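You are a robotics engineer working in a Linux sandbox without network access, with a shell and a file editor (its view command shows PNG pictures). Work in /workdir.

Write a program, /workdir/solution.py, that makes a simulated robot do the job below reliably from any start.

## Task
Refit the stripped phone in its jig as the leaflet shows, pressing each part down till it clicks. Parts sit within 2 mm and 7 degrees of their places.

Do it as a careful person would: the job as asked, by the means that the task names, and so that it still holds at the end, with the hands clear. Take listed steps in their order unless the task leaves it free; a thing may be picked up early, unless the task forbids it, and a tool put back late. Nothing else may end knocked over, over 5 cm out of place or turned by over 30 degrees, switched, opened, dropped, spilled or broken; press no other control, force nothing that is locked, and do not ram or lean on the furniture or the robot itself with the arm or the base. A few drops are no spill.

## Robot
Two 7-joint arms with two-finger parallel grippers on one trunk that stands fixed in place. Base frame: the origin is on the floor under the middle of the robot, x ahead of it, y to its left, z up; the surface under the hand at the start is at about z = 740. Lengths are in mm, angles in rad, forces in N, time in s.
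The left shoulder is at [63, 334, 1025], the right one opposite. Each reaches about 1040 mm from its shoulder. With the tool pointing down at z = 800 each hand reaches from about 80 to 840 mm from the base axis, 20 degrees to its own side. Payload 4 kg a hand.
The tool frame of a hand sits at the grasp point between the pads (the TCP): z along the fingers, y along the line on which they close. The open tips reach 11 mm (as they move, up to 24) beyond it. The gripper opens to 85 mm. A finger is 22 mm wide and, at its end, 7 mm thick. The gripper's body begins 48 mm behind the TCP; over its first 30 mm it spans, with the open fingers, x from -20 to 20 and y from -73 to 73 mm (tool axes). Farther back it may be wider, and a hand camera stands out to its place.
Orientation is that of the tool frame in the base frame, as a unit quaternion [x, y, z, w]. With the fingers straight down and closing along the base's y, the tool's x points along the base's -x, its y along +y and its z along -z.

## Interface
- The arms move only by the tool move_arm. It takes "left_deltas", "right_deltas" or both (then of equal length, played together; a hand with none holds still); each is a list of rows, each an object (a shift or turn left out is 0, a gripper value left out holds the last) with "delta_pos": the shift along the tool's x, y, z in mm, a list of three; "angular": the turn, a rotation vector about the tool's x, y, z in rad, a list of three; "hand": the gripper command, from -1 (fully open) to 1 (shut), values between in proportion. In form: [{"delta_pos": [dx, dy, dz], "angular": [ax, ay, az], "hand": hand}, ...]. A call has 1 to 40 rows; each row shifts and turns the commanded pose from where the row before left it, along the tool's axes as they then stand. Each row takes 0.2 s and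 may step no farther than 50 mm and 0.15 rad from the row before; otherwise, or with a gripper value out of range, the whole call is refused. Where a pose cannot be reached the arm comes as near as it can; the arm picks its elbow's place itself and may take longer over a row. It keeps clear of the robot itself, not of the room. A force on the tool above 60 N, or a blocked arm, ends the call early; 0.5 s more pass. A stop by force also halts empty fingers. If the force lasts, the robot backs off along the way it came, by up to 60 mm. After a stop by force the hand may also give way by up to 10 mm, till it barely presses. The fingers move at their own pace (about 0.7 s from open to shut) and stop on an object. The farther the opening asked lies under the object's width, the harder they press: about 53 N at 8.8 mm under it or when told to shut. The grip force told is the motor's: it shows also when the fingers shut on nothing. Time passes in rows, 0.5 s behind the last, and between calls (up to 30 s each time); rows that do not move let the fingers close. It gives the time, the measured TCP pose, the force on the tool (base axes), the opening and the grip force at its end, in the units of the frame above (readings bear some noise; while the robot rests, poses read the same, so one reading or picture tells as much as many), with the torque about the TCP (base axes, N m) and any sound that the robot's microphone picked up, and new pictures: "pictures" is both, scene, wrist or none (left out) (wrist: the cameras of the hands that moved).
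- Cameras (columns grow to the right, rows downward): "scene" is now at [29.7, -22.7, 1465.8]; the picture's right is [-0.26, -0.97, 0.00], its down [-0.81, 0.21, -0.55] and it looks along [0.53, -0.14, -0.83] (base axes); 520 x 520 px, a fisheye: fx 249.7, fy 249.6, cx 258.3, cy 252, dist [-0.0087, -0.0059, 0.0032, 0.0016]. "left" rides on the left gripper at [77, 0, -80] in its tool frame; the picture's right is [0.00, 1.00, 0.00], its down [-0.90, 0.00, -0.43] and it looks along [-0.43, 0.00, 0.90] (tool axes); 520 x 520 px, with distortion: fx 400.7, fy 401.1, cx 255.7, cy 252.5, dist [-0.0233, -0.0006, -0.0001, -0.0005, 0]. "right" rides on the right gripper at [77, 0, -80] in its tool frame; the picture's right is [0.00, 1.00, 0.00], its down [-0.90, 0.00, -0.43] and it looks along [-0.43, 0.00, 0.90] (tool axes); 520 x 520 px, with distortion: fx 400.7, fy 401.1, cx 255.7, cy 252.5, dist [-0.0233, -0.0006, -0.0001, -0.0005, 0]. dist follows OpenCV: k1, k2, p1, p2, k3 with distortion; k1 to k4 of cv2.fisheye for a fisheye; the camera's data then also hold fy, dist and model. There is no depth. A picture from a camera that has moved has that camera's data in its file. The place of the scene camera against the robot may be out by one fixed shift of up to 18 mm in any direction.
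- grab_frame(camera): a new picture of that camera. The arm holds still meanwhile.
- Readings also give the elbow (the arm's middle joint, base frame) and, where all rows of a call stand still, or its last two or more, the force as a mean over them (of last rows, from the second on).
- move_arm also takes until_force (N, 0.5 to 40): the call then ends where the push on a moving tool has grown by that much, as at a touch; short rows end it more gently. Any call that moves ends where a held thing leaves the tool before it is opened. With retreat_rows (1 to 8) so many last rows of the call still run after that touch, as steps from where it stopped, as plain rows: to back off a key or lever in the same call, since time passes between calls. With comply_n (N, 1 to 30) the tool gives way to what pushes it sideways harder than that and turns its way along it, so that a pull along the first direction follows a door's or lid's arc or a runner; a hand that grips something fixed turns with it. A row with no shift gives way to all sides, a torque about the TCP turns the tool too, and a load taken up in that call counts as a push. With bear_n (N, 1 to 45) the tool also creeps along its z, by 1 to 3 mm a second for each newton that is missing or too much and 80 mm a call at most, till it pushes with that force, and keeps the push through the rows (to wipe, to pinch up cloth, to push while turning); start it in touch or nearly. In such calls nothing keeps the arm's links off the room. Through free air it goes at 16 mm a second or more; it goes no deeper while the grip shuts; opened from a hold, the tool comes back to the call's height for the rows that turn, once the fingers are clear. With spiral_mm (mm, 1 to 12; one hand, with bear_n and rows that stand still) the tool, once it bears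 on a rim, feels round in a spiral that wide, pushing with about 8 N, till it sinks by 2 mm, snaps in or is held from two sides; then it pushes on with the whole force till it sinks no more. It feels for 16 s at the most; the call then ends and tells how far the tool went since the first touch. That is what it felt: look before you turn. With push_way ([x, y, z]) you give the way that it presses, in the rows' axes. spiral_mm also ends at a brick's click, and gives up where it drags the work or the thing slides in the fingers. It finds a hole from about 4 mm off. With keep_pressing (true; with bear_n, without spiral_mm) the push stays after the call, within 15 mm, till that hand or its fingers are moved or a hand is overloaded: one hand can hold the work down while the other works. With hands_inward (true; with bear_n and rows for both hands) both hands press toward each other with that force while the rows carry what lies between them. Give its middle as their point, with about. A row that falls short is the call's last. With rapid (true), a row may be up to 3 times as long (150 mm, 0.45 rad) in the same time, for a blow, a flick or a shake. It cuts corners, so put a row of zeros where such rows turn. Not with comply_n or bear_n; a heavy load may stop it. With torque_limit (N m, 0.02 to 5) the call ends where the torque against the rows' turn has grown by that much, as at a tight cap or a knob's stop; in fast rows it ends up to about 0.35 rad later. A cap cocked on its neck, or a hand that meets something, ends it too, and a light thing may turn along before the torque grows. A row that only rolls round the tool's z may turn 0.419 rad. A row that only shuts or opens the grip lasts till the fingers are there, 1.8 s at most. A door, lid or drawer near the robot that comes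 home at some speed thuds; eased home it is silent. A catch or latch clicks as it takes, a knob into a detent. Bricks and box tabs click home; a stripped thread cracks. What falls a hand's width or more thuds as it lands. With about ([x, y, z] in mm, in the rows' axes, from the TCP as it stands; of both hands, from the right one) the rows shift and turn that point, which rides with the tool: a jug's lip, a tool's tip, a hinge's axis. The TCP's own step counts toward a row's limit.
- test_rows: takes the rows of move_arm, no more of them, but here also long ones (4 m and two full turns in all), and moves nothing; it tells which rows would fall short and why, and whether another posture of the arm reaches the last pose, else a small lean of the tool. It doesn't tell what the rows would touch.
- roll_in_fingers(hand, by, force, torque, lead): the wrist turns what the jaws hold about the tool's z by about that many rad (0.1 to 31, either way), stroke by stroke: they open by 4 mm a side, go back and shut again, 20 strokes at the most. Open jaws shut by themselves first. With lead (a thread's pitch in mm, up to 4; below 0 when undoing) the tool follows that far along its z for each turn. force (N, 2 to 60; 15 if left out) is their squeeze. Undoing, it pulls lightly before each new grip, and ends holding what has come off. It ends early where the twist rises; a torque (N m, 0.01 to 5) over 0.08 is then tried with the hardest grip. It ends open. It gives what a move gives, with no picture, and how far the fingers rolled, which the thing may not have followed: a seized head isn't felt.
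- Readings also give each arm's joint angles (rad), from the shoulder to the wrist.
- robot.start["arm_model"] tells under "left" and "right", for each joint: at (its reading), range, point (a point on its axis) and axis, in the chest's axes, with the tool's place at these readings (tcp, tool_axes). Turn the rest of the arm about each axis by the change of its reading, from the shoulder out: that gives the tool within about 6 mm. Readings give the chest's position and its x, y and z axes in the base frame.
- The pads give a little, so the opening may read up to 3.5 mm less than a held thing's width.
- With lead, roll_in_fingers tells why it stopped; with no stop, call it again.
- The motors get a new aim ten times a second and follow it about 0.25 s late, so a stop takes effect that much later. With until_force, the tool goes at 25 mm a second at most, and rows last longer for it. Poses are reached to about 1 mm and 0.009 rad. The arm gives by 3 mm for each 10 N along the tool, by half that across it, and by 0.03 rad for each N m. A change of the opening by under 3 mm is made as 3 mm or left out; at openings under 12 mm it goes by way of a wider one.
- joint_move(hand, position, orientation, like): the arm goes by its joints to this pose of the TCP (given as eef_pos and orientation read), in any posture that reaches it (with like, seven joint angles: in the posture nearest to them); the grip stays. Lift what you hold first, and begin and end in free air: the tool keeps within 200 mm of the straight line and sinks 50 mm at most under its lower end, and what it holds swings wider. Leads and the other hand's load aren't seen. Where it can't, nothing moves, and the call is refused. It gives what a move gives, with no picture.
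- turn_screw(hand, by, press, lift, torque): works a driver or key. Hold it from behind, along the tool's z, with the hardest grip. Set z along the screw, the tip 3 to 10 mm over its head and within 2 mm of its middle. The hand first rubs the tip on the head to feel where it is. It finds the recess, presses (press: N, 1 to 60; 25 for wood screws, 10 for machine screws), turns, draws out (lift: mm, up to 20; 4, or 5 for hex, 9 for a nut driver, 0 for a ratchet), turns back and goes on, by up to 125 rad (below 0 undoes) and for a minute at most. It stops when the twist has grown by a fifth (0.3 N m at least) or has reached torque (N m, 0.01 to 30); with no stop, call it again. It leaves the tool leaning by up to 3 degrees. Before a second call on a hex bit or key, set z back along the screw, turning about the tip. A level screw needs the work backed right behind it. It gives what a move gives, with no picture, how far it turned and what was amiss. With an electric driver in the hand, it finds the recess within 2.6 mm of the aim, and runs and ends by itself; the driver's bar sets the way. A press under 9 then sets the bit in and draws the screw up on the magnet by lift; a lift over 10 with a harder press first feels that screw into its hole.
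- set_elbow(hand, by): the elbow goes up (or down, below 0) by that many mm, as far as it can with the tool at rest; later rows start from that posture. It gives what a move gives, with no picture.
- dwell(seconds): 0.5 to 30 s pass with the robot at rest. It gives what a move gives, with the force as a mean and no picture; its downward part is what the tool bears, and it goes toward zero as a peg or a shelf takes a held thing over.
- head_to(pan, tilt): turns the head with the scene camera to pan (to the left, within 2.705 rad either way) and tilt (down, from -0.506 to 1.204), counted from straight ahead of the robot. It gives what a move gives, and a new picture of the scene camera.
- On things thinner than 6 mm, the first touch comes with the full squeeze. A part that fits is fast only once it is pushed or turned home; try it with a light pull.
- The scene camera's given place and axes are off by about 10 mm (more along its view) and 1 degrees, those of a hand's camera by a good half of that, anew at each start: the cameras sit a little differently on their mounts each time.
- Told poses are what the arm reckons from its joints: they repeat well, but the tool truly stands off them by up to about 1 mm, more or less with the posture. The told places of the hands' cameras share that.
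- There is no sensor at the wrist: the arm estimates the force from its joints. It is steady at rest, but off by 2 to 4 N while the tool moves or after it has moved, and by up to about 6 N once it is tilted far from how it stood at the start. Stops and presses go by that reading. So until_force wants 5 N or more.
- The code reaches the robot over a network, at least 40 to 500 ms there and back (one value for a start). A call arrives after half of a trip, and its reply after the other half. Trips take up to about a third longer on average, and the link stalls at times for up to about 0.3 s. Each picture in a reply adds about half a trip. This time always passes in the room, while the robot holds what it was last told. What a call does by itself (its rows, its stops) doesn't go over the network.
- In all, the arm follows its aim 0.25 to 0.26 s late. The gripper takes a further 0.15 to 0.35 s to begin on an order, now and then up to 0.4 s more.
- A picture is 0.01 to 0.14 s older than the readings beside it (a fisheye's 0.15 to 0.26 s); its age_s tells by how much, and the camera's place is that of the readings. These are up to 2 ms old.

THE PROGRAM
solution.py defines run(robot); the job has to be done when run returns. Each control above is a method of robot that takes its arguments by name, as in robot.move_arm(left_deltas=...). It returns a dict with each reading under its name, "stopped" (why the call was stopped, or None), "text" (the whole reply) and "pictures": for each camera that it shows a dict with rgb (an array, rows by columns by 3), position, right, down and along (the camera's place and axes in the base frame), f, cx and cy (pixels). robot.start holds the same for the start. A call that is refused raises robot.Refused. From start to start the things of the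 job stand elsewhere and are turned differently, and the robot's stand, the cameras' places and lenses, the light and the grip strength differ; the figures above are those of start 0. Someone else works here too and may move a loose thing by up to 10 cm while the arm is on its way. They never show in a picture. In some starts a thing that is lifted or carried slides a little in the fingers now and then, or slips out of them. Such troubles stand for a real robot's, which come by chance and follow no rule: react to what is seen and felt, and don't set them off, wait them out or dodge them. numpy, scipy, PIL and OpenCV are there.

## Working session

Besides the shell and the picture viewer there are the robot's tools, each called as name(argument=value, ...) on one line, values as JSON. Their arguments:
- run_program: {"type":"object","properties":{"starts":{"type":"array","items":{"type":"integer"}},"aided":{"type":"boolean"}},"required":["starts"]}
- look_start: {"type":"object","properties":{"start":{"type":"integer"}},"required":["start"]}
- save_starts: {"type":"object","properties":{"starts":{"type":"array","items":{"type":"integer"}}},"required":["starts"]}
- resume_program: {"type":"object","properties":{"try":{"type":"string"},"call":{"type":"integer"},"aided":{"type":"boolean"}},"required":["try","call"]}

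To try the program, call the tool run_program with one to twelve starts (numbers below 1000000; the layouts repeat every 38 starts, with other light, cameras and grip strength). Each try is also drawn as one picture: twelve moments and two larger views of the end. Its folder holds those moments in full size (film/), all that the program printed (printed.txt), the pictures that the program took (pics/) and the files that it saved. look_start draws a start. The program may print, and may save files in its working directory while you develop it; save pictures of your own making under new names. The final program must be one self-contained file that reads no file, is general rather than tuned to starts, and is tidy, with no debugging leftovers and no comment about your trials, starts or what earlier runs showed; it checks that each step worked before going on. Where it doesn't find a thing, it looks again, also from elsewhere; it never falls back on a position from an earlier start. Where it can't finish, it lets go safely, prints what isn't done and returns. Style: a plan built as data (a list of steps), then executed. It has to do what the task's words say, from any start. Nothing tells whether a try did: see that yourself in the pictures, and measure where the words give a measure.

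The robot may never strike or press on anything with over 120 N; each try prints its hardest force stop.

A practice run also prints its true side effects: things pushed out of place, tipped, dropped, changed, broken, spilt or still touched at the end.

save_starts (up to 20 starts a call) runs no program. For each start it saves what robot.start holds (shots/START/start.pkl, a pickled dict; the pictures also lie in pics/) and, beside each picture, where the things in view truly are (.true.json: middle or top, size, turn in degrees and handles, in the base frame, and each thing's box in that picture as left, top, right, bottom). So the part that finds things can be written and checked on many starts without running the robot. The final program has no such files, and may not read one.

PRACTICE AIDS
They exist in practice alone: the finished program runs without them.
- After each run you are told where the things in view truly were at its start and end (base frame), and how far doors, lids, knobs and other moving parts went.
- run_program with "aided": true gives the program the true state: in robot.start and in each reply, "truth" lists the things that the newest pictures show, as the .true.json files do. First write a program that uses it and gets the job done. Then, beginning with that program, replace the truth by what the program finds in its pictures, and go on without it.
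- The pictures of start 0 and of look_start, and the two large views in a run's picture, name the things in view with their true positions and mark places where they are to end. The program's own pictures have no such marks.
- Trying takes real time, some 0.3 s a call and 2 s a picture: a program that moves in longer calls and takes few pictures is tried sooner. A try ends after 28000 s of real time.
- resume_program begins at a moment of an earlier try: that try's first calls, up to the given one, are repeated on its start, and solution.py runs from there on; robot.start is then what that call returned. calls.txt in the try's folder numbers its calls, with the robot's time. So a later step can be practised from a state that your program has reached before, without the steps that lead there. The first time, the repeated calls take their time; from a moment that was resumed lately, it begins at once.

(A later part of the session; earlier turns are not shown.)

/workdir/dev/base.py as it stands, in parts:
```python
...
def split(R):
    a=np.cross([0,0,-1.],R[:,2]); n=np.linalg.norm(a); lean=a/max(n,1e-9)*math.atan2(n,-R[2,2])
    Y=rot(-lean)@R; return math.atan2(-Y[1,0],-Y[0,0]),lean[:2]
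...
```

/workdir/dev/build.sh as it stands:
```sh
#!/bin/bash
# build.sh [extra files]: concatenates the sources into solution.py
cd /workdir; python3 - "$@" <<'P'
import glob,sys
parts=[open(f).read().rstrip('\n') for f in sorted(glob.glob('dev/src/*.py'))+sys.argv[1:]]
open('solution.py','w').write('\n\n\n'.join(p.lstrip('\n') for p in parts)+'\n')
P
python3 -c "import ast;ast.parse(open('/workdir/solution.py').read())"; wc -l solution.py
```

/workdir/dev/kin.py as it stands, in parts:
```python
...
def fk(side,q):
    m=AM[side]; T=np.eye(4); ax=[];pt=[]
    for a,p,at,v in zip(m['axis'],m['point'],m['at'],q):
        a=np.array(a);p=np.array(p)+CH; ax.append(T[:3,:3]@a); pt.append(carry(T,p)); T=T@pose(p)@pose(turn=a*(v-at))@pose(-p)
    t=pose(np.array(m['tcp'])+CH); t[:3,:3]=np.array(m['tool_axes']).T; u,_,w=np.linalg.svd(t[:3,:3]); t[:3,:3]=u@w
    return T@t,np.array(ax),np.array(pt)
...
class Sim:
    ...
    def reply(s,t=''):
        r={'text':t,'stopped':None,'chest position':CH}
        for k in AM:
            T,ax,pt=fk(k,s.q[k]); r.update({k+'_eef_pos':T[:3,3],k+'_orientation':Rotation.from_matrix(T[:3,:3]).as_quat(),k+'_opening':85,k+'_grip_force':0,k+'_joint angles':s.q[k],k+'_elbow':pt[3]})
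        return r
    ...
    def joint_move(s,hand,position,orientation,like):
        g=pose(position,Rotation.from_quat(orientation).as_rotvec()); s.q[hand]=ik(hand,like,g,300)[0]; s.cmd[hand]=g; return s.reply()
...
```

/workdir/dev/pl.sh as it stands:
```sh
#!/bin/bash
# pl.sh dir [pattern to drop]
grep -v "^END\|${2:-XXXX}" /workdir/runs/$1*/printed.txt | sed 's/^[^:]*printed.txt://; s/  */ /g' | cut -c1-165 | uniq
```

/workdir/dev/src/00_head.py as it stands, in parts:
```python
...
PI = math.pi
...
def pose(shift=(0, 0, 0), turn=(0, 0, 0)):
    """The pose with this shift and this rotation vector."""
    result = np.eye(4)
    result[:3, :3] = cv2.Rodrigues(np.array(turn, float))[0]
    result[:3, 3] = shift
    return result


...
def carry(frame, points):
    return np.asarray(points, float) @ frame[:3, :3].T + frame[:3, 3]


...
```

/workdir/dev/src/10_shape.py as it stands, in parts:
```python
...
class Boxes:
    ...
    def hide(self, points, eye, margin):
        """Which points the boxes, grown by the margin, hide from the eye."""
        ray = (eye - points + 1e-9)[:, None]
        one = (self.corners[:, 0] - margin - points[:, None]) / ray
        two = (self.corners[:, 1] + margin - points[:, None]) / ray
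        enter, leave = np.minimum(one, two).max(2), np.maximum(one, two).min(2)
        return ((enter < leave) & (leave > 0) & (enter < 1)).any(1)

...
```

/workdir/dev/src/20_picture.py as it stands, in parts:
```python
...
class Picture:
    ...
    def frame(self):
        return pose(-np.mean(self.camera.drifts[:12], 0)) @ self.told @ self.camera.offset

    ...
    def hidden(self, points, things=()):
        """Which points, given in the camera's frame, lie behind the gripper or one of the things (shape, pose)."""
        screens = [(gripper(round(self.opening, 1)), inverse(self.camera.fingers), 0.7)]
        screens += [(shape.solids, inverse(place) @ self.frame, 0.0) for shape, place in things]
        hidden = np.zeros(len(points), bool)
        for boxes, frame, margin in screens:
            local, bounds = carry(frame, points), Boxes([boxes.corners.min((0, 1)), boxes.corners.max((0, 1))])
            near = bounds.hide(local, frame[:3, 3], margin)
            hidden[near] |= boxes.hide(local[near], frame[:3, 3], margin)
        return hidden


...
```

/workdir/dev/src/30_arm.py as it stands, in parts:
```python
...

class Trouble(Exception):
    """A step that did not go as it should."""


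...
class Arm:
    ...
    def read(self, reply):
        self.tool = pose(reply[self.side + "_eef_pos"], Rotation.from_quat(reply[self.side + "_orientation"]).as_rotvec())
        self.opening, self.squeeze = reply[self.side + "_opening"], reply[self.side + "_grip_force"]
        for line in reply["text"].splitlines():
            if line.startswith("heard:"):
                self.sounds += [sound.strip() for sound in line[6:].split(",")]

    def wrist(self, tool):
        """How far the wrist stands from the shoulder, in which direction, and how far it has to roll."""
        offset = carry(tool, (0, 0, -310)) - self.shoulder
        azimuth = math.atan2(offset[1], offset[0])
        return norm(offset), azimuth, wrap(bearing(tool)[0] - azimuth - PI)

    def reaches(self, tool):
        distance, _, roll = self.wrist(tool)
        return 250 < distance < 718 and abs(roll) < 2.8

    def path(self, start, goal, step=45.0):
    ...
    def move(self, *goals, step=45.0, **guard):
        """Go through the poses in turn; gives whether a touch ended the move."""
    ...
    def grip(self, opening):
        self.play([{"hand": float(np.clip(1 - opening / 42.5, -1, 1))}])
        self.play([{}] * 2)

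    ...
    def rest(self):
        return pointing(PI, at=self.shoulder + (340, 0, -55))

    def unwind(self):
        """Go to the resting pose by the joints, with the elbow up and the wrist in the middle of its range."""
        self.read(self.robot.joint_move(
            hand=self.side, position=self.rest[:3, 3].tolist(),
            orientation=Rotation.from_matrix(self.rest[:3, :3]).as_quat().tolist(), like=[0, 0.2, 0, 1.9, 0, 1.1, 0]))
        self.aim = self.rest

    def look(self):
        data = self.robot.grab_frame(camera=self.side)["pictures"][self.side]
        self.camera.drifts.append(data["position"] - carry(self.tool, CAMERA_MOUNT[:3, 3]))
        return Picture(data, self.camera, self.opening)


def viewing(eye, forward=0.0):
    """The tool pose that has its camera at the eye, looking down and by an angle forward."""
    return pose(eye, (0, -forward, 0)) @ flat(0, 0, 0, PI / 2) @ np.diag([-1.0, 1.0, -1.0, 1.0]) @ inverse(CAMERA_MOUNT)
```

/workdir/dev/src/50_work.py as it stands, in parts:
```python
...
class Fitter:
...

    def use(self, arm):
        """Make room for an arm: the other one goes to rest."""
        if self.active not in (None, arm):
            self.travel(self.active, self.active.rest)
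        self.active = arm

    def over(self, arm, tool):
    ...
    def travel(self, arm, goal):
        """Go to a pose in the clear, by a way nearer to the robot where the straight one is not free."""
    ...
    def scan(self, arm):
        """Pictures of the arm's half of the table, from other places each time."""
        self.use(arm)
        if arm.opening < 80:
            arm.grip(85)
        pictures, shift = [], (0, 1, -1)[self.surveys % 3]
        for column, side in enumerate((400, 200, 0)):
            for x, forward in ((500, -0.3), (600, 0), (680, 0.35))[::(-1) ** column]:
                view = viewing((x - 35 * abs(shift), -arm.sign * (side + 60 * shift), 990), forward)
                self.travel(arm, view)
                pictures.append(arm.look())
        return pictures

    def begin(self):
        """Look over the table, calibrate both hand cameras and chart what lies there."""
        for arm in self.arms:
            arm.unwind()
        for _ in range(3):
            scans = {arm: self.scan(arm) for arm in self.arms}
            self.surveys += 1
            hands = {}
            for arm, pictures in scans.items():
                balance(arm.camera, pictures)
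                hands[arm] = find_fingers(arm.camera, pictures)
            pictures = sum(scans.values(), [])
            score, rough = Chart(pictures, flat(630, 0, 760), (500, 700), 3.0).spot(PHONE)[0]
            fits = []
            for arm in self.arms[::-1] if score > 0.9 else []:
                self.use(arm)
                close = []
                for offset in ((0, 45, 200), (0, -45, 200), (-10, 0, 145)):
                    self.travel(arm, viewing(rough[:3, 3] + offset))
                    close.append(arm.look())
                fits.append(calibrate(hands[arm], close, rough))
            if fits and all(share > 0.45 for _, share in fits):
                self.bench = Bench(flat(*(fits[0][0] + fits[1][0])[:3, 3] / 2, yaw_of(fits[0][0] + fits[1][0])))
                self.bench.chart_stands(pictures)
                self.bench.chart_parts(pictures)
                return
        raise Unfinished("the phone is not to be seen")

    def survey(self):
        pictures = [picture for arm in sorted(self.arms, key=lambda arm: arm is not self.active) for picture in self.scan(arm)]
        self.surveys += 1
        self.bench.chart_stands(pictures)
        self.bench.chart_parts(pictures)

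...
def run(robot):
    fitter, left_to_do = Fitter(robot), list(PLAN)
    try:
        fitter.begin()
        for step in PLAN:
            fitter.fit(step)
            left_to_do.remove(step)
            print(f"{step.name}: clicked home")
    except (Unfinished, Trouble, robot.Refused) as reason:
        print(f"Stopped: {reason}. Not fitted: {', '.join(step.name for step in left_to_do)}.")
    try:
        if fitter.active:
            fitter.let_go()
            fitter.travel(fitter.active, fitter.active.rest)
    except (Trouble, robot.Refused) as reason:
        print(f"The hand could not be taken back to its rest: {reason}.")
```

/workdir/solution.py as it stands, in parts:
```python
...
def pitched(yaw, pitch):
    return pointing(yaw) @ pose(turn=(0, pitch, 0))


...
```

run_program(starts=[32,13], aided=true)

```text
start 32: the program ran to its end; ended at 33 s after 19 calls; force stops 0; side effects: none; picture: runs/026_start32/film.png
truly, at the start (base frame, mm): large camera middle [573.0, 158.0, 755.0], turned -115.0 degrees; small camera middle [766.0, -45.0, 743.0], turned 74.0 degrees; earpiece middle [585.0, 202.0, 747.0], turned -46.0 degrees; camera clamp middle [562.0, 278.0, 755.0], turned -115.0 degrees; main board middle [902.0, 205.0, 742.0], turned -5.0 degrees; plug guard middle [523.0, 64.0, 743.0], turned -172.0 degrees; buzzer motor middle [603.0, -316.0, 747.0], turned -19.0 degrees; charging board middle [596.0, -267.0, 747.0], turned -148.0 degrees; speaker box middle [559.0, -314.0, 755.0], turned -86.0 degrees; flat battery pack middle [625.0, -214.0, 754.0], turned -86.0 degrees; ribbon link middle [694.0, -240.0, 754.0], turned -86.0 degrees; grey module board middle [548.0, 235.0, 746.0], turned -115.0 degrees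; stripped phone middle [676.0, -5.0, 762.0], turned -90.0 degrees; beige module board middle [610.0, -245.0, 746.0], turned -86.0 degrees
truly, at the end (base frame, mm): main board middle [809.0, 205.0, 742.0], turned -4.0 degrees; buzzer motor middle [603.0, -316.0, 747.0], turned -19.0 degrees; charging board middle [596.0, -267.0, 747.0], turned -148.0 degrees; speaker box middle [559.0, -314.0, 755.0], turned -86.0 degrees; flat battery pack middle [625.0, -214.0, 754.0], turned -86.0 degrees; ribbon link middle [694.0, -240.0, 754.0], turned -86.0 degrees; stripped phone middle [676.0, -5.0, 762.0], turned -90.0 degrees; grey module board middle [548.0, 235.0, 746.0], turned -115.0 degrees; refit leaflet middle [892.0, -79.0, 873.0], turned -90.0 degrees; beige module board middle [610.0, -245.0, 746.0], turned -86.0 degrees

start 13: the program crashed; ended at 15 s after 5 calls; force stops 0; side effects: none; picture: runs/026_start13/film.png
truly, at the start (base frame, mm): small camera middle [594.0, 425.0, 743.0], turned -27.0 degrees; main board middle [553.0, 111.0, 742.0], turned 126.0 degrees; buzzer motor middle [661.0, -285.0, 747.0], turned -25.0 degrees; charging board middle [667.0, -236.0, 747.0], turned 136.0 degrees; speaker box middle [543.0, -332.0, 755.0], turned -83.0 degrees; flat battery pack middle [604.0, -229.0, 754.0], turned -83.0 degrees; ribbon link middle [674.0, -251.0, 754.0], turned -83.0 degrees; beige module board middle [590.0, -261.0, 746.0], turned -83.0 degrees; stripped phone middle [676.0, -5.0, 762.0], turned -90.0 degrees
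truly, at the end (base frame, mm): main board middle [553.0, 111.0, 742.0], turned 126.0 degrees; buzzer motor middle [661.0, -285.0, 747.0], turned -25.0 degrees; charging board middle [667.0, -236.0, 747.0], turned 136.0 degrees; speaker box middle [543.0, -332.0, 755.0], turned -83.0 degrees; flat battery pack middle [604.0, -229.0, 754.0], turned -83.0 degrees; ribbon link middle [674.0, -251.0, 754.0], turned -83.0 degrees; grey module board middle [706.0, 206.0, 746.0], turned -102.0 degrees; beige module board middle [590.0, -261.0, 746.0], turned -83.0 degrees; stripped phone middle [676.0, -5.0, 762.0], turned -90.0 degrees; refit leaflet middle [939.0, -131.0, 873.0], turned -85.0 degrees
earpiece [898. 315. 745.] pitch 0.5 d 687.6086138611406
Traceback (most recent call last):
  File "solution.py", line 1427, in run
    a.move(raised(tool,40)); a.look(); tt(); a.move(raised(tool,4)); t=a.lower(raised(tool,-12),6); print('touch',t,(a.tool-tool)[:3,3]); a.look(); tt()
                                       ~~^^
  File "solution.py", line 1410, in tt
    def tt(): t=T[n]; print('   true',np.array(t['centre']),t['yaw'],t['tilt'])
                ~^^^
KeyError: 'earpiece'
```

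```bash
cd /workdir && dev/pl.sh 026_start32 | tr '\n' ';'; python3 - <<'E'
import cv2,glob,numpy as np
ims=[]
for r in ('026_start32','025_start0','025_start16','026_start13'):
    f=sorted(glob.glob(f'/workdir/runs/{r}/pics/0[0-9][1-9]_[lr]*.png')+glob.glob(f'/workdir/runs/{r}/pics/0[1-9]0_[lr]*.png'))
    ims+=[cv2.imread(x)[180:440,130:390] for x in (f+f*6)[:6]] if r!='026_start13' else []
cv2.imwrite('/tmp/a.png',np.vstack([np.hstack(ims[i:i+6]) for i in (0,6,12)]))
E
```

```text
main board [894. 205.7 744. ] pitch 0.5 d 693.0113698943577; true [902. 205. 742.] -5.0 0;touch True [0.3 0.2 0.1]; true [904. 205. 742.] -5.0 0;F [0.1, 1.5, 4.6] [ 0.8 0.1 -0.1];F [-1.3, 1.6, 3.2] [-23.8 0.3 -0.1]; true [882. 205. 742.] -5.0 0;F [-0.5, 1.5, 3.3] [-49. 0.3 -0.1]; true [858. 205. 742.] -5.0 0;F [1.6, 0.2, 4.9] [-99.1 0.4 -0.3]; true [810. 205. 742.] -4.0 0; true [809. 205. 742.] -4.0 0;
```

View /tmp/a.png

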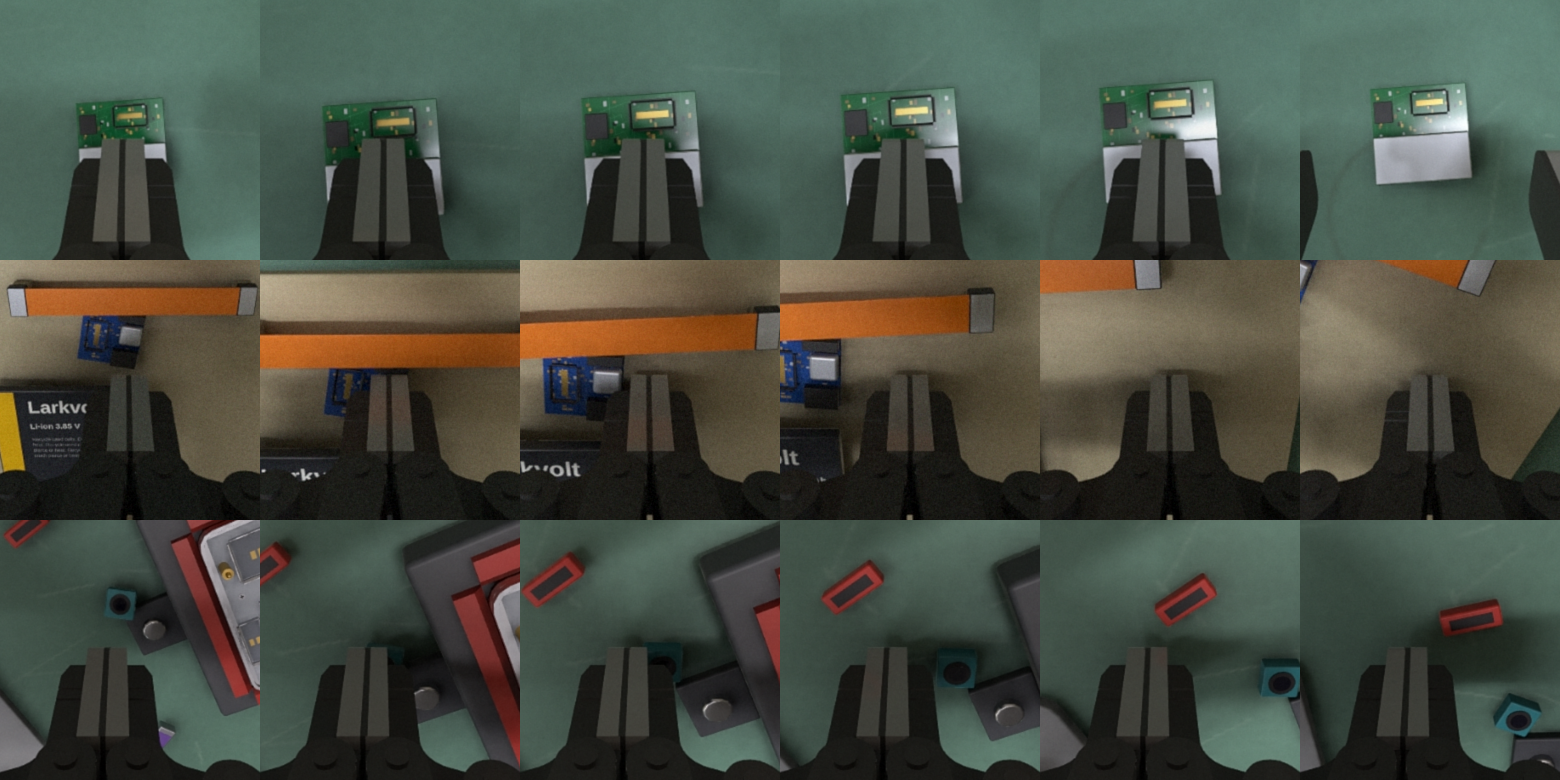

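```bash
cd /workdir
cp -r dev/src dev/src_v1
python3 - <<'E'
import re
p='/workdir/dev/src/30_arm.py'; s=open(p).read()
s=s.replace('''        self.opening, self.squeeze = reply[self.side + "_opening"], reply[self.side + "_grip_force"]
''','''        self.opening, self.squeeze = reply[self.side + "_opening"], reply[self.side + "_grip_force"]
        self.joints = reply[self.side + "_joint angles"]
''')
s=s.replace('''        distance, _, roll = self.wrist(tool)
        return 250 < distance < 718 and abs(roll) < 2.8
''','''        """Whether the arm gets to a pose with its elbow up and its wrist well bent."""
        distance, azimuth, roll = self.wrist(tool)
        if not (250 < distance < 728 and abs(roll) < 2.75):
            return False
        rise = math.asin((carry(tool, WRIST)[2] - self.shoulder[2]) / distance)
        forearm = rise - math.acos((FOREARM ** 2 + distance ** 2 - UPPER_ARM ** 2) / (2 * FOREARM * distance))
        fingers = math.atan2(tool[2, 2], tool[0, 2] * math.cos(azimuth) + tool[1, 2] * math.sin(azimuth))
        return 0.25 < forearm - fingers < 1.9

    @property
    def strayed(self):
        """Whether the elbow has crept sideways, as it does in the course of many moves."""
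        return abs(self.sign * (self.joints[2] + 0.2 * self.wrist(self.tool)[2] * self.sign) - 0.3) > 0.45
''')
s=s.replace("carry(tool, (0, 0, -310))","carry(tool, WRIST)")
s=s.replace('''class Trouble(''','''UPPER_ARM, FOREARM, WRIST = 421.0, 314.0, (0, 0, -310)


class Trouble(''')
a=s.index('    def unwind(self):'); b=s.index('    def look(self):')
s=s[:a]+'''    def swing(self, goal):
        """Go to a pose high over the table by the joints, which puts the elbow up and a little inward."""
        self.read(self.robot.joint_move(
            hand=self.side, position=goal[:3, 3].tolist(), orientation=Rotation.from_matrix(goal[:3, :3]).as_quat().tolist(),
            like=[0.3 * self.sign, 0.3, 0.3 * self.sign, 1.9, 0, 0.8, 0]))
        self.aim = goal

'''+s[b:]
open(p,'w').write(s)
p='/workdir/dev/src/50_work.py'; s=open(p).read()
s=s.replace('''    def use(self, arm):
        """Make room for an arm: the other one goes to rest."""
        if self.active not in (None, arm):
            self.travel(self.active, self.active.rest)
        self.active = arm
''','''    def park(self):
        """Take the working arm back to its resting pose and posture."""
        arm, self.active = self.active, None
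        if arm:
            self.travel(arm, arm.rest)
            arm.swing(arm.rest)

    def use(self, arm):
        if self.active is not arm or arm.strayed:
            self.park()
        self.active = arm
''')
a=s.index('        self.use(arm)\n        if arm.opening < 80:'); b=s.index('    def begin(self):')
s=s[:a]+'''        self.park()
        if arm.opening < 80:
            arm.grip(85)
        pictures, shift = [], (0, 1, -1)[self.surveys % 3]
        for row, (x, forward) in enumerate(((500, -0.3), (600, 0), (680, 0.35))):
            for side in (400, 200, 0)[::(-1) ** row]:
                arm.swing(viewing((x - 35 * abs(shift), -arm.sign * min(side + 60 * shift, 420), 990), forward))
                pictures.append(arm.look())
        arm.swing(arm.rest)
        return pictures

'''+s[b:]
s=s.replace("            arm.unwind()\n","            arm.swing(arm.rest)\n")
s=s.replace("for arm in sorted(self.arms, key=lambda arm: arm is not self.active) for picture","for arm in self.arms for picture")
s=s.replace('''            fitter.travel(fitter.active, fitter.active.rest)''','''            fitter.park()''')
open(p,'w').write(s)
E
cat > /tmp/k2.py <<'E'
exec(open('/workdir/dev/kin.py').read().split("if __name__")[0])
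rng=np.random.default_rng(0)
for side in ('right','left'):
    R=Sim(); a=Arm(R,side); a.swing(a.rest); print(R.q[side]); n=bad=0; W=[]
    for i in range(250):
        if a.strayed: a.move(a.rest); a.swing(a.rest); n+=1
        for k in range(2):
            while 1:
                at=(rng.uniform(420,900),-a.sign*rng.uniform(-100,330),790) if k==0 else (rng.uniform(600,700),rng.uniform(-100,100),800)
                t=pose(at)@pitched(rng.uniform(-PI,PI),rng.choice([0,0,0,.1,.2,.35,.5,.65,-.2,-.35]))
                if a.reaches(t): break
            R.worst[side]=[0,0,9,0]
            try: a.move(t)
            except Trouble: bad+=1; print('bad',at,a.wrist(t),R.q[side]); a.swing(a.rest)
            e=fk(side,R.q[side])[2][3]; W.append([-a.sign*e[1],*R.worst[side][1:]])
    print(side,'resets',n,'bad',bad,np.percentile(W,[0,1,50,99,100],axis=0).T)
E
python3 /tmp/k2.py; df -h /workdir | tail -1
```

```text
[ 0.25  0.16  0.29  1.95 -0.06  1.04  0.07]
right resets 17 bad 0 [[-67.58 -32.76 150.01 416.57 555.03]
 [  0.01   0.03   0.44   1.01   1.28]
 [  0.27   0.33   0.9    1.41   1.49]
 [  0.05   0.17   1.66   2.65   2.76]]
[-0.26  0.18 -0.3   1.93  0.06  1.04 -0.07]
left resets 11 bad 0 [[-42.07  51.73 224.65 540.29 655.25]
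 [  0.03   0.06   0.52   1.15   1.24]
 [  0.17   0.34   0.86   1.4    1.6 ]
 [  0.23   0.31   1.59   2.59   2.69]]
/dev/vda        252G  3.4G   78G   5% /
```

run_program(starts=[77,78,80,81,90,91,92,93,95,99,110,82], aided=true)

```text
start 77: the simulator could not run this start; take another

start 78: the simulator could not run this start; take another

start 80: the simulator could not run this start; take another

start 81: the program did not end by itself; ended at 113 s after 54 calls; force stops 0; side effects: none; picture: runs/027_start81/film.png
truly, at the start (base frame, mm): large camera middle [713.0, 185.0, 755.0], turned -88.0 degrees; small camera middle [506.0, -8.0, 743.0], turned 6.0 degrees; earpiece middle [645.0, 385.0, 742.0], turned -169.0 degrees; camera clamp middle [649.0, 287.0, 755.0], turned -88.0 degrees; main board middle [826.0, 236.0, 742.0], turned -20.0 degrees; plug guard middle [474.0, -37.0, 743.0], turned -3.0 degrees; buzzer motor middle [638.0, 114.0, 742.0], turned -10.0 degrees; charging board middle [464.0, -314.0, 746.0], turned 175.0 degrees; speaker box middle [521.0, -334.0, 755.0], turned -85.0 degrees; flat battery pack middle [586.0, -233.0, 754.0], turned -85.0 degrees; ribbon link middle [655.0, -257.0, 754.0], turned -85.0 degrees; beige module board middle [571.0, -264.0, 746.0], turned -85.0 degrees; stripped phone middle [676.0, -5.0, 762.0], turned -90.0 degrees; grey module board middle [656.0, 243.0, 746.0], turned -88.0 degrees; refit leaflet middle [893.0, -40.0, 873.0], turned -90.0 degrees
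truly, at the end (base frame, mm): buzzer motor middle [638.0, 114.0, 742.0], turned -10.0 degrees; charging board middle [464.0, -314.0, 746.0], turned 175.0 degrees; speaker box middle [521.0, -334.0, 755.0], turned -85.0 degrees; flat battery pack middle [586.0, -233.0, 754.0], turned -85.0 degrees; ribbon link middle [655.0, -257.0, 754.0], turned -85.0 degrees; stripped phone middle [676.0, -5.0, 762.0], turned -90.0 degrees; grey module board middle [656.0, 243.0, 746.0], turned -88.0 degrees; refit leaflet middle [893.0, -40.0, 873.0], turned -90.0 degrees; beige module board middle [571.0, -264.0, 746.0], turned -85.0 degrees

start 90: the simulator could not run this start; take another

start 91: the simulator could not run this start; take another

start 92: the simulator could not run this start; take another

start 93: the simulator could not run this start; take another

start 95: the simulator could not run this start; take another

start 99: the simulator could not run this start; take another

start 110: the simulator could not run this start; take another

start 82: the simulator could not run this start; take another
```

```bash
cd /workdir; cat /tmp/mon.txt | tail -30; dmesg 2>/dev/null | tail -5; ls runs | tail -13; dev/pl.sh 027_start81 | tail -5; free -m; ps aux --sort=-rss | head -5 | cut -c1-150
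```

```text
04:30:45 0 357 3627 0.66
04:31:15 0 348 3636 0.40
04:31:45 12 550 3433 0.30
04:32:15 24 762 3221 0.18
04:32:45 36 1008 2976 0.56
04:33:15 36 1056 2927 0.34
04:33:45 36 1199 2785 0.28
04:34:15 36 1860 2124 0.70
04:34:45 36 2561 1422 1.09
04:35:15 36 3528 455 2.91
04:35:45 36 3932 51 5.42
04:37:58 33 3635 349 29.44
04:38:28 33 3887 97 25.23
04:44:14 29 3652 331 28.46
04:44:51 6 1044 2940 20.77
026_start32
027_start110
027_start77
027_start78
027_start80
027_start81
027_start82
027_start90
027_start91
027_start92
027_start93
027_start95
027_start99
               total        used        free      shared  buff/cache   available
Mem:            3984         335        3696          13         154        3649
Swap:              0           0           0
USER       PID %CPU %MEM    VSZ   RSS TTY      STAT START   TIME COMMAND
root         1  0.3  0.3  68760 14608 ?        S<Ll Dec27   1:09 /process_api --firecracker-init --addr 0.0.0.0:2024 --max-ws-buffer-size 32768 --bloc
agent    24541  0.0  0.1   7112  4228 ?        R    04:45   0:00 ps aux --sort=-rss
agent    24394  0.0  0.0   7696  3384 ?        S    04:44   0:00 sleep 30
```

View /tmp/a.png

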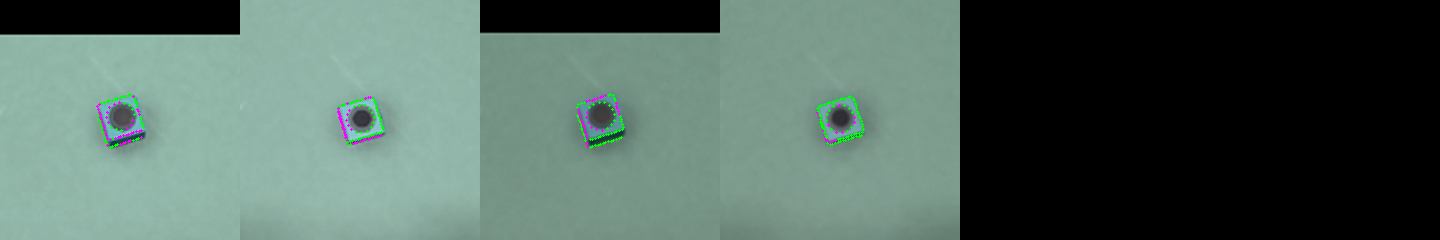

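```bash
cd /workdir && cat > dev/ed.py <<'E'
def sub(f,a,b):
    import glob
    p=glob.glob('/workdir/dev/src/'+f+'*')[0]; s=open(p).read(); assert s.count(a)==1,(f,a,s.count(a)); open(p,'w').write(s.replace(a,b))
def between(f,a,b,new):
    import glob
    p=glob.glob('/workdir/dev/src/'+f+'*')[0]; s=open(p).read(); i=s.index(a); j=s.index(b,i) if b else len(s); open(p,'w').write(s[:i]+new+s[j:])
E
python3 - <<'E'
exec(open('/workdir/dev/ed.py').read())
sub('20','''            near = bounds.hide(local, frame[:3, 3], margin)
            hidden[near] |= boxes.hide(local[near], frame[:3, 3], margin)
''','''            near = np.flatnonzero(bounds.hide(local, frame[:3, 3], margin))
            for first in range(0, len(near), 3000):
                batch = near[first:first + 3000]
                hidden[batch] |= boxes.hide(local[batch], frame[:3, 3], margin)
''')
E
python3 /tmp/m1.py | head -6; dev/build.sh dev/dbg.py dev/x_data.py
```

```text
base 79 79 0
load 95 96 0
phone 140 137 2
stands 162 146 6
parts 162 160 38
relief 197 163 38
1503 solution.py
```

run_program(starts=[77,78,80,81,90,91,92,93,95,99,110,82], aided=true)

```text
start 77: the program ran to its end; ended at 225 s after 123 calls; force stops 0; side effects: none; picture: runs/028_start77/film.png
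truly, at the start (base frame, mm): large camera middle [666.0, 231.0, 755.0], turned -90.0 degrees; small camera middle [627.0, 152.0, 750.0], turned -147.0 degrees; earpiece middle [710.0, 5.0, 742.0], turned -98.0 degrees; camera clamp middle [606.0, 336.0, 755.0], turned -90.0 degrees; main board middle [509.0, 431.0, 742.0], turned -124.0 degrees; plug guard middle [630.0, 456.0, 743.0], turned 146.0 degrees; buzzer motor middle [699.0, 170.0, 742.0], turned -164.0 degrees; charging board middle [443.0, -101.0, 745.0], turned 91.0 degrees; speaker box middle [479.0, -273.0, 755.0], turned -93.0 degrees; flat battery pack middle [556.0, -181.0, 754.0], turned -93.0 degrees; ribbon link middle [622.0, -214.0, 754.0], turned -93.0 degrees; beige module board middle [537.0, -211.0, 746.0], turned -93.0 degrees; grey module board middle [611.0, 291.0, 746.0], turned -90.0 degrees; stripped phone middle [626.0, 45.0, 762.0], turned -90.0 degrees; refit leaflet middle [872.0, 131.0, 873.0], turned -101.0 degrees
truly, at the end (base frame, mm): main board middle [509.0, 431.0, 742.0], turned -124.0 degrees; plug guard middle [630.0, 456.0, 743.0], turned 146.0 degrees; charging board middle [443.0, -101.0, 745.0], turned 91.0 degrees; speaker box middle [479.0, -273.0, 755.0], turned -93.0 degrees; flat battery pack middle [556.0, -181.0, 754.0], turned -93.0 degrees; ribbon link middle [622.0, -214.0, 754.0], turned -93.0 degrees; beige module board middle [537.0, -211.0, 746.0], turned -93.0 degrees; grey module board middle [611.0, 291.0, 746.0], turned -90.0 degrees; stripped phone middle [626.0, 45.0, 762.0], turned -90.0 degrees

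start 78: the program ran to its end; ended at 222 s after 125 calls; force stops 0; side effects: none; picture: runs/028_start78/film.png
truly, at the start (base frame, mm): large camera middle [661.0, 224.0, 755.0], turned -92.0 degrees; small camera middle [566.0, 284.0, 748.0], turned 72.0 degrees; earpiece middle [670.0, 287.0, 754.0], turned 76.0 degrees; camera clamp middle [605.0, 331.0, 755.0], turned -92.0 degrees; main board middle [428.0, 146.0, 742.0], turned 104.0 degrees; plug guard middle [615.0, 152.0, 743.0], turned -100.0 degrees; buzzer motor middle [743.0, -107.0, 742.0], turned 73.0 degrees; charging board middle [385.0, -181.0, 742.0], turned -33.0 degrees; speaker box middle [471.0, -270.0, 755.0], turned -123.0 degrees; flat battery pack middle [584.0, -230.0, 754.0], turned -123.0 degrees; ribbon link middle [624.0, -292.0, 754.0], turned -123.0 degrees; beige module board middle [552.0, -245.0, 746.0], turned -123.0 degrees; grey module board middle [608.0, 286.0, 746.0], turned -92.0 degrees; stripped phone middle [626.0, -5.0, 762.0], turned -90.0 degrees; refit leaflet middle [897.0, -64.0, 873.0], turned -84.0 degrees
truly, at the end (base frame, mm): earpiece middle [670.0, 287.0, 754.0], turned 76.0 degrees; camera clamp middle [605.0, 331.0, 755.0], turned -92.0 degrees; main board middle [428.0, 146.0, 742.0], turned 104.0 degrees; charging board middle [385.0, -181.0, 742.0], turned -33.0 degrees; speaker box middle [471.0, -270.0, 755.0], turned -123.0 degrees; flat battery pack middle [584.0, -230.0, 754.0], turned -123.0 degrees; ribbon link middle [624.0, -292.0, 754.0], turned -123.0 degrees; beige module board middle [552.0, -245.0, 746.0], turned -123.0 degrees; grey module board middle [608.0, 286.0, 746.0], turned -92.0 degrees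; stripped phone middle [626.0, -5.0, 762.0], turned -90.0 degrees

start 80: the program ran to its end; ended at 239 s after 125 calls; force stops 0; side effects: none; picture: runs/028_start80/film.png
truly, at the start (base frame, mm): large camera middle [704.0, 279.0, 755.0], turned -84.0 degrees; small camera middle [763.0, 78.0, 743.0], turned -178.0 degrees; earpiece middle [594.0, 51.0, 742.0], turned 130.0 degrees; camera clamp middle [633.0, 377.0, 755.0], turned -84.0 degrees; main board middle [535.0, -38.0, 742.0], turned -142.0 degrees; plug guard middle [889.0, 329.0, 743.0], turned -155.0 degrees; buzzer motor middle [724.0, 188.0, 742.0], turned -56.0 degrees; charging board middle [599.0, -131.0, 747.0], turned 129.0 degrees; speaker box middle [570.0, -307.0, 755.0], turned -73.0 degrees; flat battery pack middle [613.0, -195.0, 754.0], turned -73.0 degrees; ribbon link middle [685.0, -205.0, 754.0], turned -73.0 degrees; grey module board middle [643.0, 333.0, 746.0], turned -84.0 degrees; stripped phone middle [676.0, 45.0, 762.0], turned -90.0 degrees; beige module board middle [604.0, -229.0, 746.0], turned -73.0 degrees
truly, at the end (base frame, mm): large camera middle [704.0, 279.0, 755.0], turned -84.0 degrees; camera clamp middle [633.0, 377.0, 755.0], turned -84.0 degrees; main board middle [535.0, -38.0, 742.0], turned -142.0 degrees; flat battery pack middle [613.0, -195.0, 754.0], turned -73.0 degrees; ribbon link middle [685.0, -205.0, 754.0], turned -73.0 degrees; beige module board middle [604.0, -229.0, 746.0], turned -73.0 degrees; grey module board middle [643.0, 333.0, 746.0], turned -84.0 degrees; stripped phone middle [676.0, 45.0, 762.0], turned -90.0 degrees

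start 81: the program ran to its end; ended at 284 s after 130 calls; force stops 0; side effects: none; picture: runs/028_start81/film.png
truly, at the start (base frame, mm): large camera middle [713.0, 185.0, 755.0], turned -88.0 degrees; small camera middle [506.0, -8.0, 743.0], turned 6.0 degrees; earpiece middle [645.0, 385.0, 742.0], turned -169.0 degrees; camera clamp middle [649.0, 287.0, 755.0], turned -88.0 degrees; main board middle [826.0, 236.0, 742.0], turned -20.0 degrees; plug guard middle [474.0, -37.0, 743.0], turned -3.0 degrees; buzzer motor middle [638.0, 114.0, 742.0], turned -10.0 degrees; charging board middle [464.0, -314.0, 746.0], turned 175.0 degrees; speaker box middle [521.0, -334.0, 755.0], turned -85.0 degrees; flat battery pack middle [586.0, -233.0, 754.0], turned -85.0 degrees; ribbon link middle [655.0, -257.0, 754.0], turned -85.0 degrees; beige module board middle [571.0, -264.0, 746.0], turned -85.0 degrees; stripped phone middle [676.0, -5.0, 762.0], turned -90.0 degrees; grey module board middle [656.0, 243.0, 746.0], turned -88.0 degrees; refit leaflet middle [893.0, -40.0, 873.0], turned -90.0 degrees
truly, at the end (base frame, mm): earpiece middle [645.0, 385.0, 742.0], turned -169.0 degrees; camera clamp middle [649.0, 287.0, 755.0], turned -88.0 degrees; charging board middle [464.0, -314.0, 746.0], turned 175.0 degrees; speaker box middle [521.0, -334.0, 755.0], turned -85.0 degrees; flat battery pack middle [586.0, -233.0, 754.0], turned -85.0 degrees; ribbon link middle [655.0, -257.0, 754.0], turned -85.0 degrees; beige module board middle [571.0, -264.0, 746.0], turned -85.0 degrees; grey module board middle [656.0, 243.0, 746.0], turned -88.0 degrees

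start 90: the program ran to its end; ended at 212 s after 128 calls; force stops 0; side effects: none; picture: runs/028_start90/film.png
truly, at the start (base frame, mm): large camera middle [671.0, 180.0, 755.0], turned -90.0 degrees; small camera middle [441.0, 130.0, 743.0], turned 117.0 degrees; earpiece middle [427.0, 69.0, 742.0], turned -58.0 degrees; camera clamp middle [611.0, 285.0, 755.0], turned -90.0 degrees; main board middle [471.0, -18.0, 742.0], turned -166.0 degrees; plug guard middle [799.0, 315.0, 743.0], turned 81.0 degrees; buzzer motor middle [789.0, -242.0, 742.0], turned -103.0 degrees; charging board middle [484.0, -152.0, 746.0], turned 113.0 degrees; speaker box middle [483.0, -317.0, 755.0], turned -87.0 degrees; flat battery pack middle [550.0, -218.0, 754.0], turned -87.0 degrees; ribbon link middle [619.0, -244.0, 754.0], turned -87.0 degrees; beige module board middle [534.0, -249.0, 746.0], turned -87.0 degrees; stripped phone middle [626.0, -5.0, 762.0], turned -90.0 degrees; grey module board middle [616.0, 240.0, 746.0], turned -90.0 degrees; refit leaflet middle [845.0, 78.0, 873.0], turned -93.0 degrees
truly, at the end (base frame, mm): main board middle [471.0, -18.0, 742.0], turned -166.0 degrees; plug guard middle [799.0, 315.0, 743.0], turned 81.0 degrees; charging board middle [484.0, -152.0, 746.0], turned 113.0 degrees; speaker box middle [483.0, -317.0, 755.0], turned -87.0 degrees; flat battery pack middle [550.0, -218.0, 754.0], turned -87.0 degrees; ribbon link middle [619.0, -244.0, 754.0], turned -87.0 degrees; beige module board middle [534.0, -249.0, 746.0], turned -87.0 degrees; grey module board middle [616.0, 240.0, 746.0], turned -90.0 degrees; stripped phone middle [626.0, -5.0, 762.0], turned -90.0 degrees

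start 91: the program ran to its end; ended at 234 s after 127 calls; force stops 0; side effects: none; picture: runs/028_start91/film.png
truly, at the start (base frame, mm): large camera middle [693.0, 120.0, 755.0], turned -92.0 degrees; small camera middle [720.0, 209.0, 748.0], turned 43.0 degrees; earpiece middle [849.0, -115.0, 742.0], turned 36.0 degrees; camera clamp middle [637.0, 227.0, 755.0], turned -92.0 degrees; main board middle [732.0, 254.0, 746.0], turned 67.0 degrees; plug guard middle [792.0, 13.0, 743.0], turned 5.0 degrees; buzzer motor middle [658.0, -463.0, 747.0], turned -98.0 degrees; charging board middle [610.0, -383.0, 747.0], turned -71.0 degrees; speaker box middle [630.0, -433.0, 755.0], turned -100.0 degrees; flat battery pack middle [718.0, -351.0, 754.0], turned -100.0 degrees; ribbon link middle [779.0, -392.0, 754.0], turned -100.0 degrees; beige module board middle [695.0, -378.0, 746.0], turned -100.0 degrees; grey module board middle [640.0, 182.0, 746.0], turned -92.0 degrees; stripped phone middle [726.0, -105.0, 762.0], turned -90.0 degrees
truly, at the end (base frame, mm): small camera middle [720.0, 209.0, 748.0], turned 43.0 degrees; camera clamp middle [637.0, 227.0, 755.0], turned -92.0 degrees; main board middle [732.0, 254.0, 746.0], turned 67.0 degrees; flat battery pack middle [718.0, -351.0, 754.0], turned -100.0 degrees; ribbon link middle [779.0, -392.0, 754.0], turned -100.0 degrees; grey module board middle [640.0, 182.0, 746.0], turned -92.0 degrees; beige module board middle [695.0, -378.0, 746.0], turned -100.0 degrees; stripped phone middle [726.0, -105.0, 762.0], turned -90.0 degrees

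start 92: the program ran to its end; ended at 234 s after 133 calls; force stops 0; side effects: none; picture: runs/028_start92/film.png
truly, at the start (base frame, mm): large camera middle [642.0, 162.0, 755.0], turned -86.0 degrees; small camera middle [643.0, 60.0, 745.0], turned -119.0 degrees; earpiece middle [687.0, 79.0, 742.0], turned 13.0 degrees; camera clamp middle [574.0, 263.0, 755.0], turned -86.0 degrees; main board middle [716.0, -78.0, 742.0], turned 154.0 degrees; plug guard middle [513.0, -16.0, 743.0], turned 155.0 degrees; buzzer motor middle [565.0, 75.0, 742.0], turned 126.0 degrees; charging board middle [482.0, -123.0, 742.0], turned -179.0 degrees; speaker box middle [475.0, -371.0, 755.0], turned -102.0 degrees; flat battery pack middle [566.0, -293.0, 754.0], turned -102.0 degrees; ribbon link middle [626.0, -336.0, 754.0], turned -102.0 degrees; grey module board middle [583.0, 218.0, 746.0], turned -86.0 degrees; stripped phone middle [626.0, -55.0, 762.0], turned -90.0 degrees; beige module board middle [543.0, -319.0, 746.0], turned -102.0 degrees
truly, at the end (base frame, mm): camera clamp middle [574.0, 263.0, 755.0], turned -86.0 degrees; main board middle [716.0, -78.0, 742.0], turned 154.0 degrees; charging board middle [482.0, -123.0, 742.0], turned -179.0 degrees; speaker box middle [475.0, -371.0, 755.0], turned -102.0 degrees; flat battery pack middle [566.0, -293.0, 754.0], turned -102.0 degrees; ribbon link middle [626.0, -336.0, 754.0], turned -102.0 degrees; beige module board middle [543.0, -319.0, 746.0], turned -102.0 degrees; grey module board middle [583.0, 218.0, 746.0], turned -86.0 degrees; stripped phone middle [626.0, -55.0, 762.0], turned -90.0 degrees

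start 93: the program ran to its end; ended at 235 s after 129 calls; force stops 0; side effects: none; picture: runs/028_start93/film.png
truly, at the start (base frame, mm): large camera middle [541.0, 82.0, 755.0], turned -122.0 degrees; small camera middle [570.0, 175.0, 748.0], turned 107.0 degrees; earpiece middle [485.0, 208.0, 747.0], turned -163.0 degrees; camera clamp middle [545.0, 203.0, 755.0], turned -122.0 degrees; main board middle [528.0, 293.0, 745.0], turned 3.0 degrees; plug guard middle [595.0, 352.0, 743.0], turned 14.0 degrees; buzzer motor middle [773.0, -326.0, 747.0], turned 5.0 degrees; charging board middle [624.0, -253.0, 747.0], turned 132.0 degrees; speaker box middle [615.0, -379.0, 755.0], turned -84.0 degrees; flat battery pack middle [678.0, -278.0, 754.0], turned -84.0 degrees; ribbon link middle [748.0, -301.0, 754.0], turned -84.0 degrees; grey module board middle [526.0, 162.0, 746.0], turned -122.0 degrees; beige module board middle [663.0, -309.0, 746.0], turned -84.0 degrees; stripped phone middle [676.0, -55.0, 762.0], turned -90.0 degrees
truly, at the end (base frame, mm): main board middle [528.0, 293.0, 745.0], turned 3.0 degrees; plug guard middle [595.0, 352.0, 743.0], turned 14.0 degrees; flat battery pack middle [678.0, -278.0, 754.0], turned -84.0 degrees; ribbon link middle [748.0, -301.0, 754.0], turned -84.0 degrees; grey module board middle [526.0, 162.0, 746.0], turned -122.0 degrees; beige module board middle [663.0, -309.0, 746.0], turned -84.0 degrees; stripped phone middle [676.0, -55.0, 762.0], turned -90.0 degrees

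start 95: the program ran to its end; ended at 225 s after 136 calls; force stops 0; side effects: none; picture: runs/028_start95/film.png
truly, at the start (base frame, mm): large camera middle [510.0, 149.0, 755.0], turned -120.0 degrees; small camera middle [388.0, 235.0, 743.0], turned -116.0 degrees; earpiece middle [709.0, 19.0, 742.0], turned -118.0 degrees; camera clamp middle [509.0, 270.0, 755.0], turned -120.0 degrees; main board middle [568.0, 175.0, 746.0], turned 158.0 degrees; plug guard middle [738.0, 52.0, 743.0], turned -118.0 degrees; buzzer motor middle [649.0, -318.0, 747.0], turned 38.0 degrees; charging board middle [540.0, -145.0, 752.0], turned -118.0 degrees; speaker box middle [550.0, -286.0, 755.0], turned -93.0 degrees; flat battery pack middle [627.0, -195.0, 754.0], turned -93.0 degrees; ribbon link middle [693.0, -228.0, 754.0], turned -93.0 degrees; grey module board middle [492.0, 228.0, 746.0], turned -120.0 degrees; stripped phone middle [626.0, -5.0, 762.0], turned -90.0 degrees; beige module board middle [608.0, -224.0, 746.0], turned -93.0 degrees
truly, at the end (base frame, mm): camera clamp middle [509.0, 270.0, 755.0], turned -120.0 degrees; main board middle [568.0, 175.0, 746.0], turned 158.0 degrees; charging board middle [540.0, -145.0, 752.0], turned -118.0 degrees; flat battery pack middle [627.0, -195.0, 754.0], turned -93.0 degrees; ribbon link middle [693.0, -228.0, 754.0], turned -93.0 degrees; grey module board middle [492.0, 228.0, 746.0], turned -120.0 degrees; beige module board middle [608.0, -224.0, 746.0], turned -93.0 degrees; stripped phone middle [626.0, -5.0, 762.0], turned -90.0 degrees

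start 99: the program ran to its end; ended at 228 s after 129 calls; force stops 0; side effects: none; picture: runs/028_start99/film.png
truly, at the start (base frame, mm): large camera middle [686.0, 172.0, 755.0], turned -89.0 degrees; small camera middle [729.0, 0.0, 743.0], turned -73.0 degrees; earpiece middle [436.0, 259.0, 742.0], turned -46.0 degrees; camera clamp middle [624.0, 276.0, 755.0], turned -89.0 degrees; main board middle [539.0, 410.0, 742.0], turned -10.0 degrees; plug guard middle [509.0, 207.0, 743.0], turned -115.0 degrees; buzzer motor middle [738.0, -195.0, 742.0], turned -113.0 degrees; charging board middle [616.0, -304.0, 747.0], turned -133.0 degrees; speaker box middle [531.0, -296.0, 755.0], turned -105.0 degrees; flat battery pack middle [626.0, -222.0, 754.0], turned -105.0 degrees; ribbon link middle [683.0, -268.0, 754.0], turned -105.0 degrees; grey module board middle [630.0, 231.0, 746.0], turned -89.0 degrees; beige module board middle [601.0, -247.0, 746.0], turned -105.0 degrees; stripped phone middle [626.0, -5.0, 762.0], turned -90.0 degrees
truly, at the end (base frame, mm): main board middle [539.0, 410.0, 742.0], turned -10.0 degrees; charging board middle [576.0, -292.0, 747.0], turned -134.0 degrees; speaker box middle [531.0, -296.0, 755.0], turned -105.0 degrees; flat battery pack middle [626.0, -222.0, 754.0], turned -105.0 degrees; ribbon link middle [683.0, -268.0, 754.0], turned -105.0 degrees; beige module board middle [601.0, -247.0, 746.0], turned -105.0 degrees; grey module board middle [630.0, 231.0, 746.0], turned -89.0 degrees; stripped phone middle [626.0, -5.0, 762.0], turned -90.0 degrees

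start 110: the program ran to its end; ended at 237 s after 125 calls; force stops 0; side effects: none; picture: runs/028_start110/film.png
truly, at the start (base frame, mm): large camera middle [705.0, 297.0, 755.0], turned -60.0 degrees; small camera middle [750.0, 97.0, 743.0], turned 15.0 degrees; earpiece middle [638.0, 323.0, 747.0], turned -74.0 degrees; camera clamp middle [601.0, 357.0, 755.0], turned -60.0 degrees; main board middle [454.0, 70.0, 742.0], turned -100.0 degrees; plug guard middle [661.0, 349.0, 751.0], turned -140.0 degrees; buzzer motor middle [484.0, -3.0, 742.0], turned 66.0 degrees; charging board middle [600.0, -334.0, 742.0], turned 113.0 degrees; speaker box middle [567.0, -237.0, 755.0], turned -86.0 degrees; flat battery pack middle [633.0, -137.0, 754.0], turned -86.0 degrees; ribbon link middle [702.0, -162.0, 754.0], turned -86.0 degrees; beige module board middle [617.0, -169.0, 746.0], turned -86.0 degrees; grey module board middle [627.0, 321.0, 746.0], turned -60.0 degrees; stripped phone middle [626.0, 45.0, 762.0], turned -90.0 degrees
truly, at the end (base frame, mm): earpiece middle [638.0, 323.0, 747.0], turned -74.0 degrees; camera clamp middle [601.0, 357.0, 755.0], turned -60.0 degrees; main board middle [454.0, 70.0, 742.0], turned -100.0 degrees; plug guard middle [661.0, 349.0, 751.0], turned -140.0 degrees; charging board middle [600.0, -334.0, 742.0], turned 113.0 degrees; flat battery pack middle [633.0, -137.0, 754.0], turned -86.0 degrees; ribbon link middle [702.0, -162.0, 754.0], turned -86.0 degrees; grey module board middle [627.0, 321.0, 746.0], turned -60.0 degrees; beige module board middle [617.0, -169.0, 746.0], turned -86.0 degrees; stripped phone middle [626.0, 45.0, 762.0], turned -90.0 degrees

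start 82: the program ran to its end; ended at 232 s after 131 calls; force stops 0; side effects: none; picture: runs/028_start82/film.png
truly, at the start (base frame, mm): large camera middle [689.0, 91.0, 755.0], turned -93.0 degrees; small camera middle [599.0, 218.0, 748.0], turned -178.0 degrees; earpiece middle [664.0, 288.0, 742.0], turned 70.0 degrees; camera clamp middle [634.0, 198.0, 755.0], turned -93.0 degrees; main board middle [495.0, 131.0, 742.0], turned -23.0 degrees; plug guard middle [488.0, -107.0, 743.0], turned -160.0 degrees; buzzer motor middle [740.0, -86.0, 742.0], turned 56.0 degrees; charging board middle [619.0, -306.0, 747.0], turned -132.0 degrees; speaker box middle [473.0, -351.0, 755.0], turned -101.0 degrees; flat battery pack middle [563.0, -272.0, 754.0], turned -101.0 degrees; ribbon link middle [623.0, -314.0, 754.0], turned -101.0 degrees; grey module board middle [637.0, 153.0, 746.0], turned -93.0 degrees; beige module board middle [540.0, -298.0, 746.0], turned -101.0 degrees; stripped phone middle [626.0, -55.0, 762.0], turned -90.0 degrees
truly, at the end (base frame, mm): small camera middle [599.0, 218.0, 748.0], turned -178.0 degrees; earpiece middle [664.0, 288.0, 742.0], turned 70.0 degrees; camera clamp middle [634.0, 198.0, 755.0], turned -93.0 degrees; main board middle [495.0, 131.0, 742.0], turned -23.0 degrees; speaker box middle [473.0, -351.0, 755.0], turned -101.0 degrees; flat battery pack middle [563.0, -272.0, 754.0], turned -101.0 degrees; ribbon link middle [623.0, -314.0, 754.0], turned -101.0 degrees; beige module board middle [540.0, -298.0, 746.0], turned -101.0 degrees; grey module board middle [637.0, 153.0, 746.0], turned -93.0 degrees; stripped phone middle [626.0, -55.0, 762.0], turned -90.0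 degrees
```

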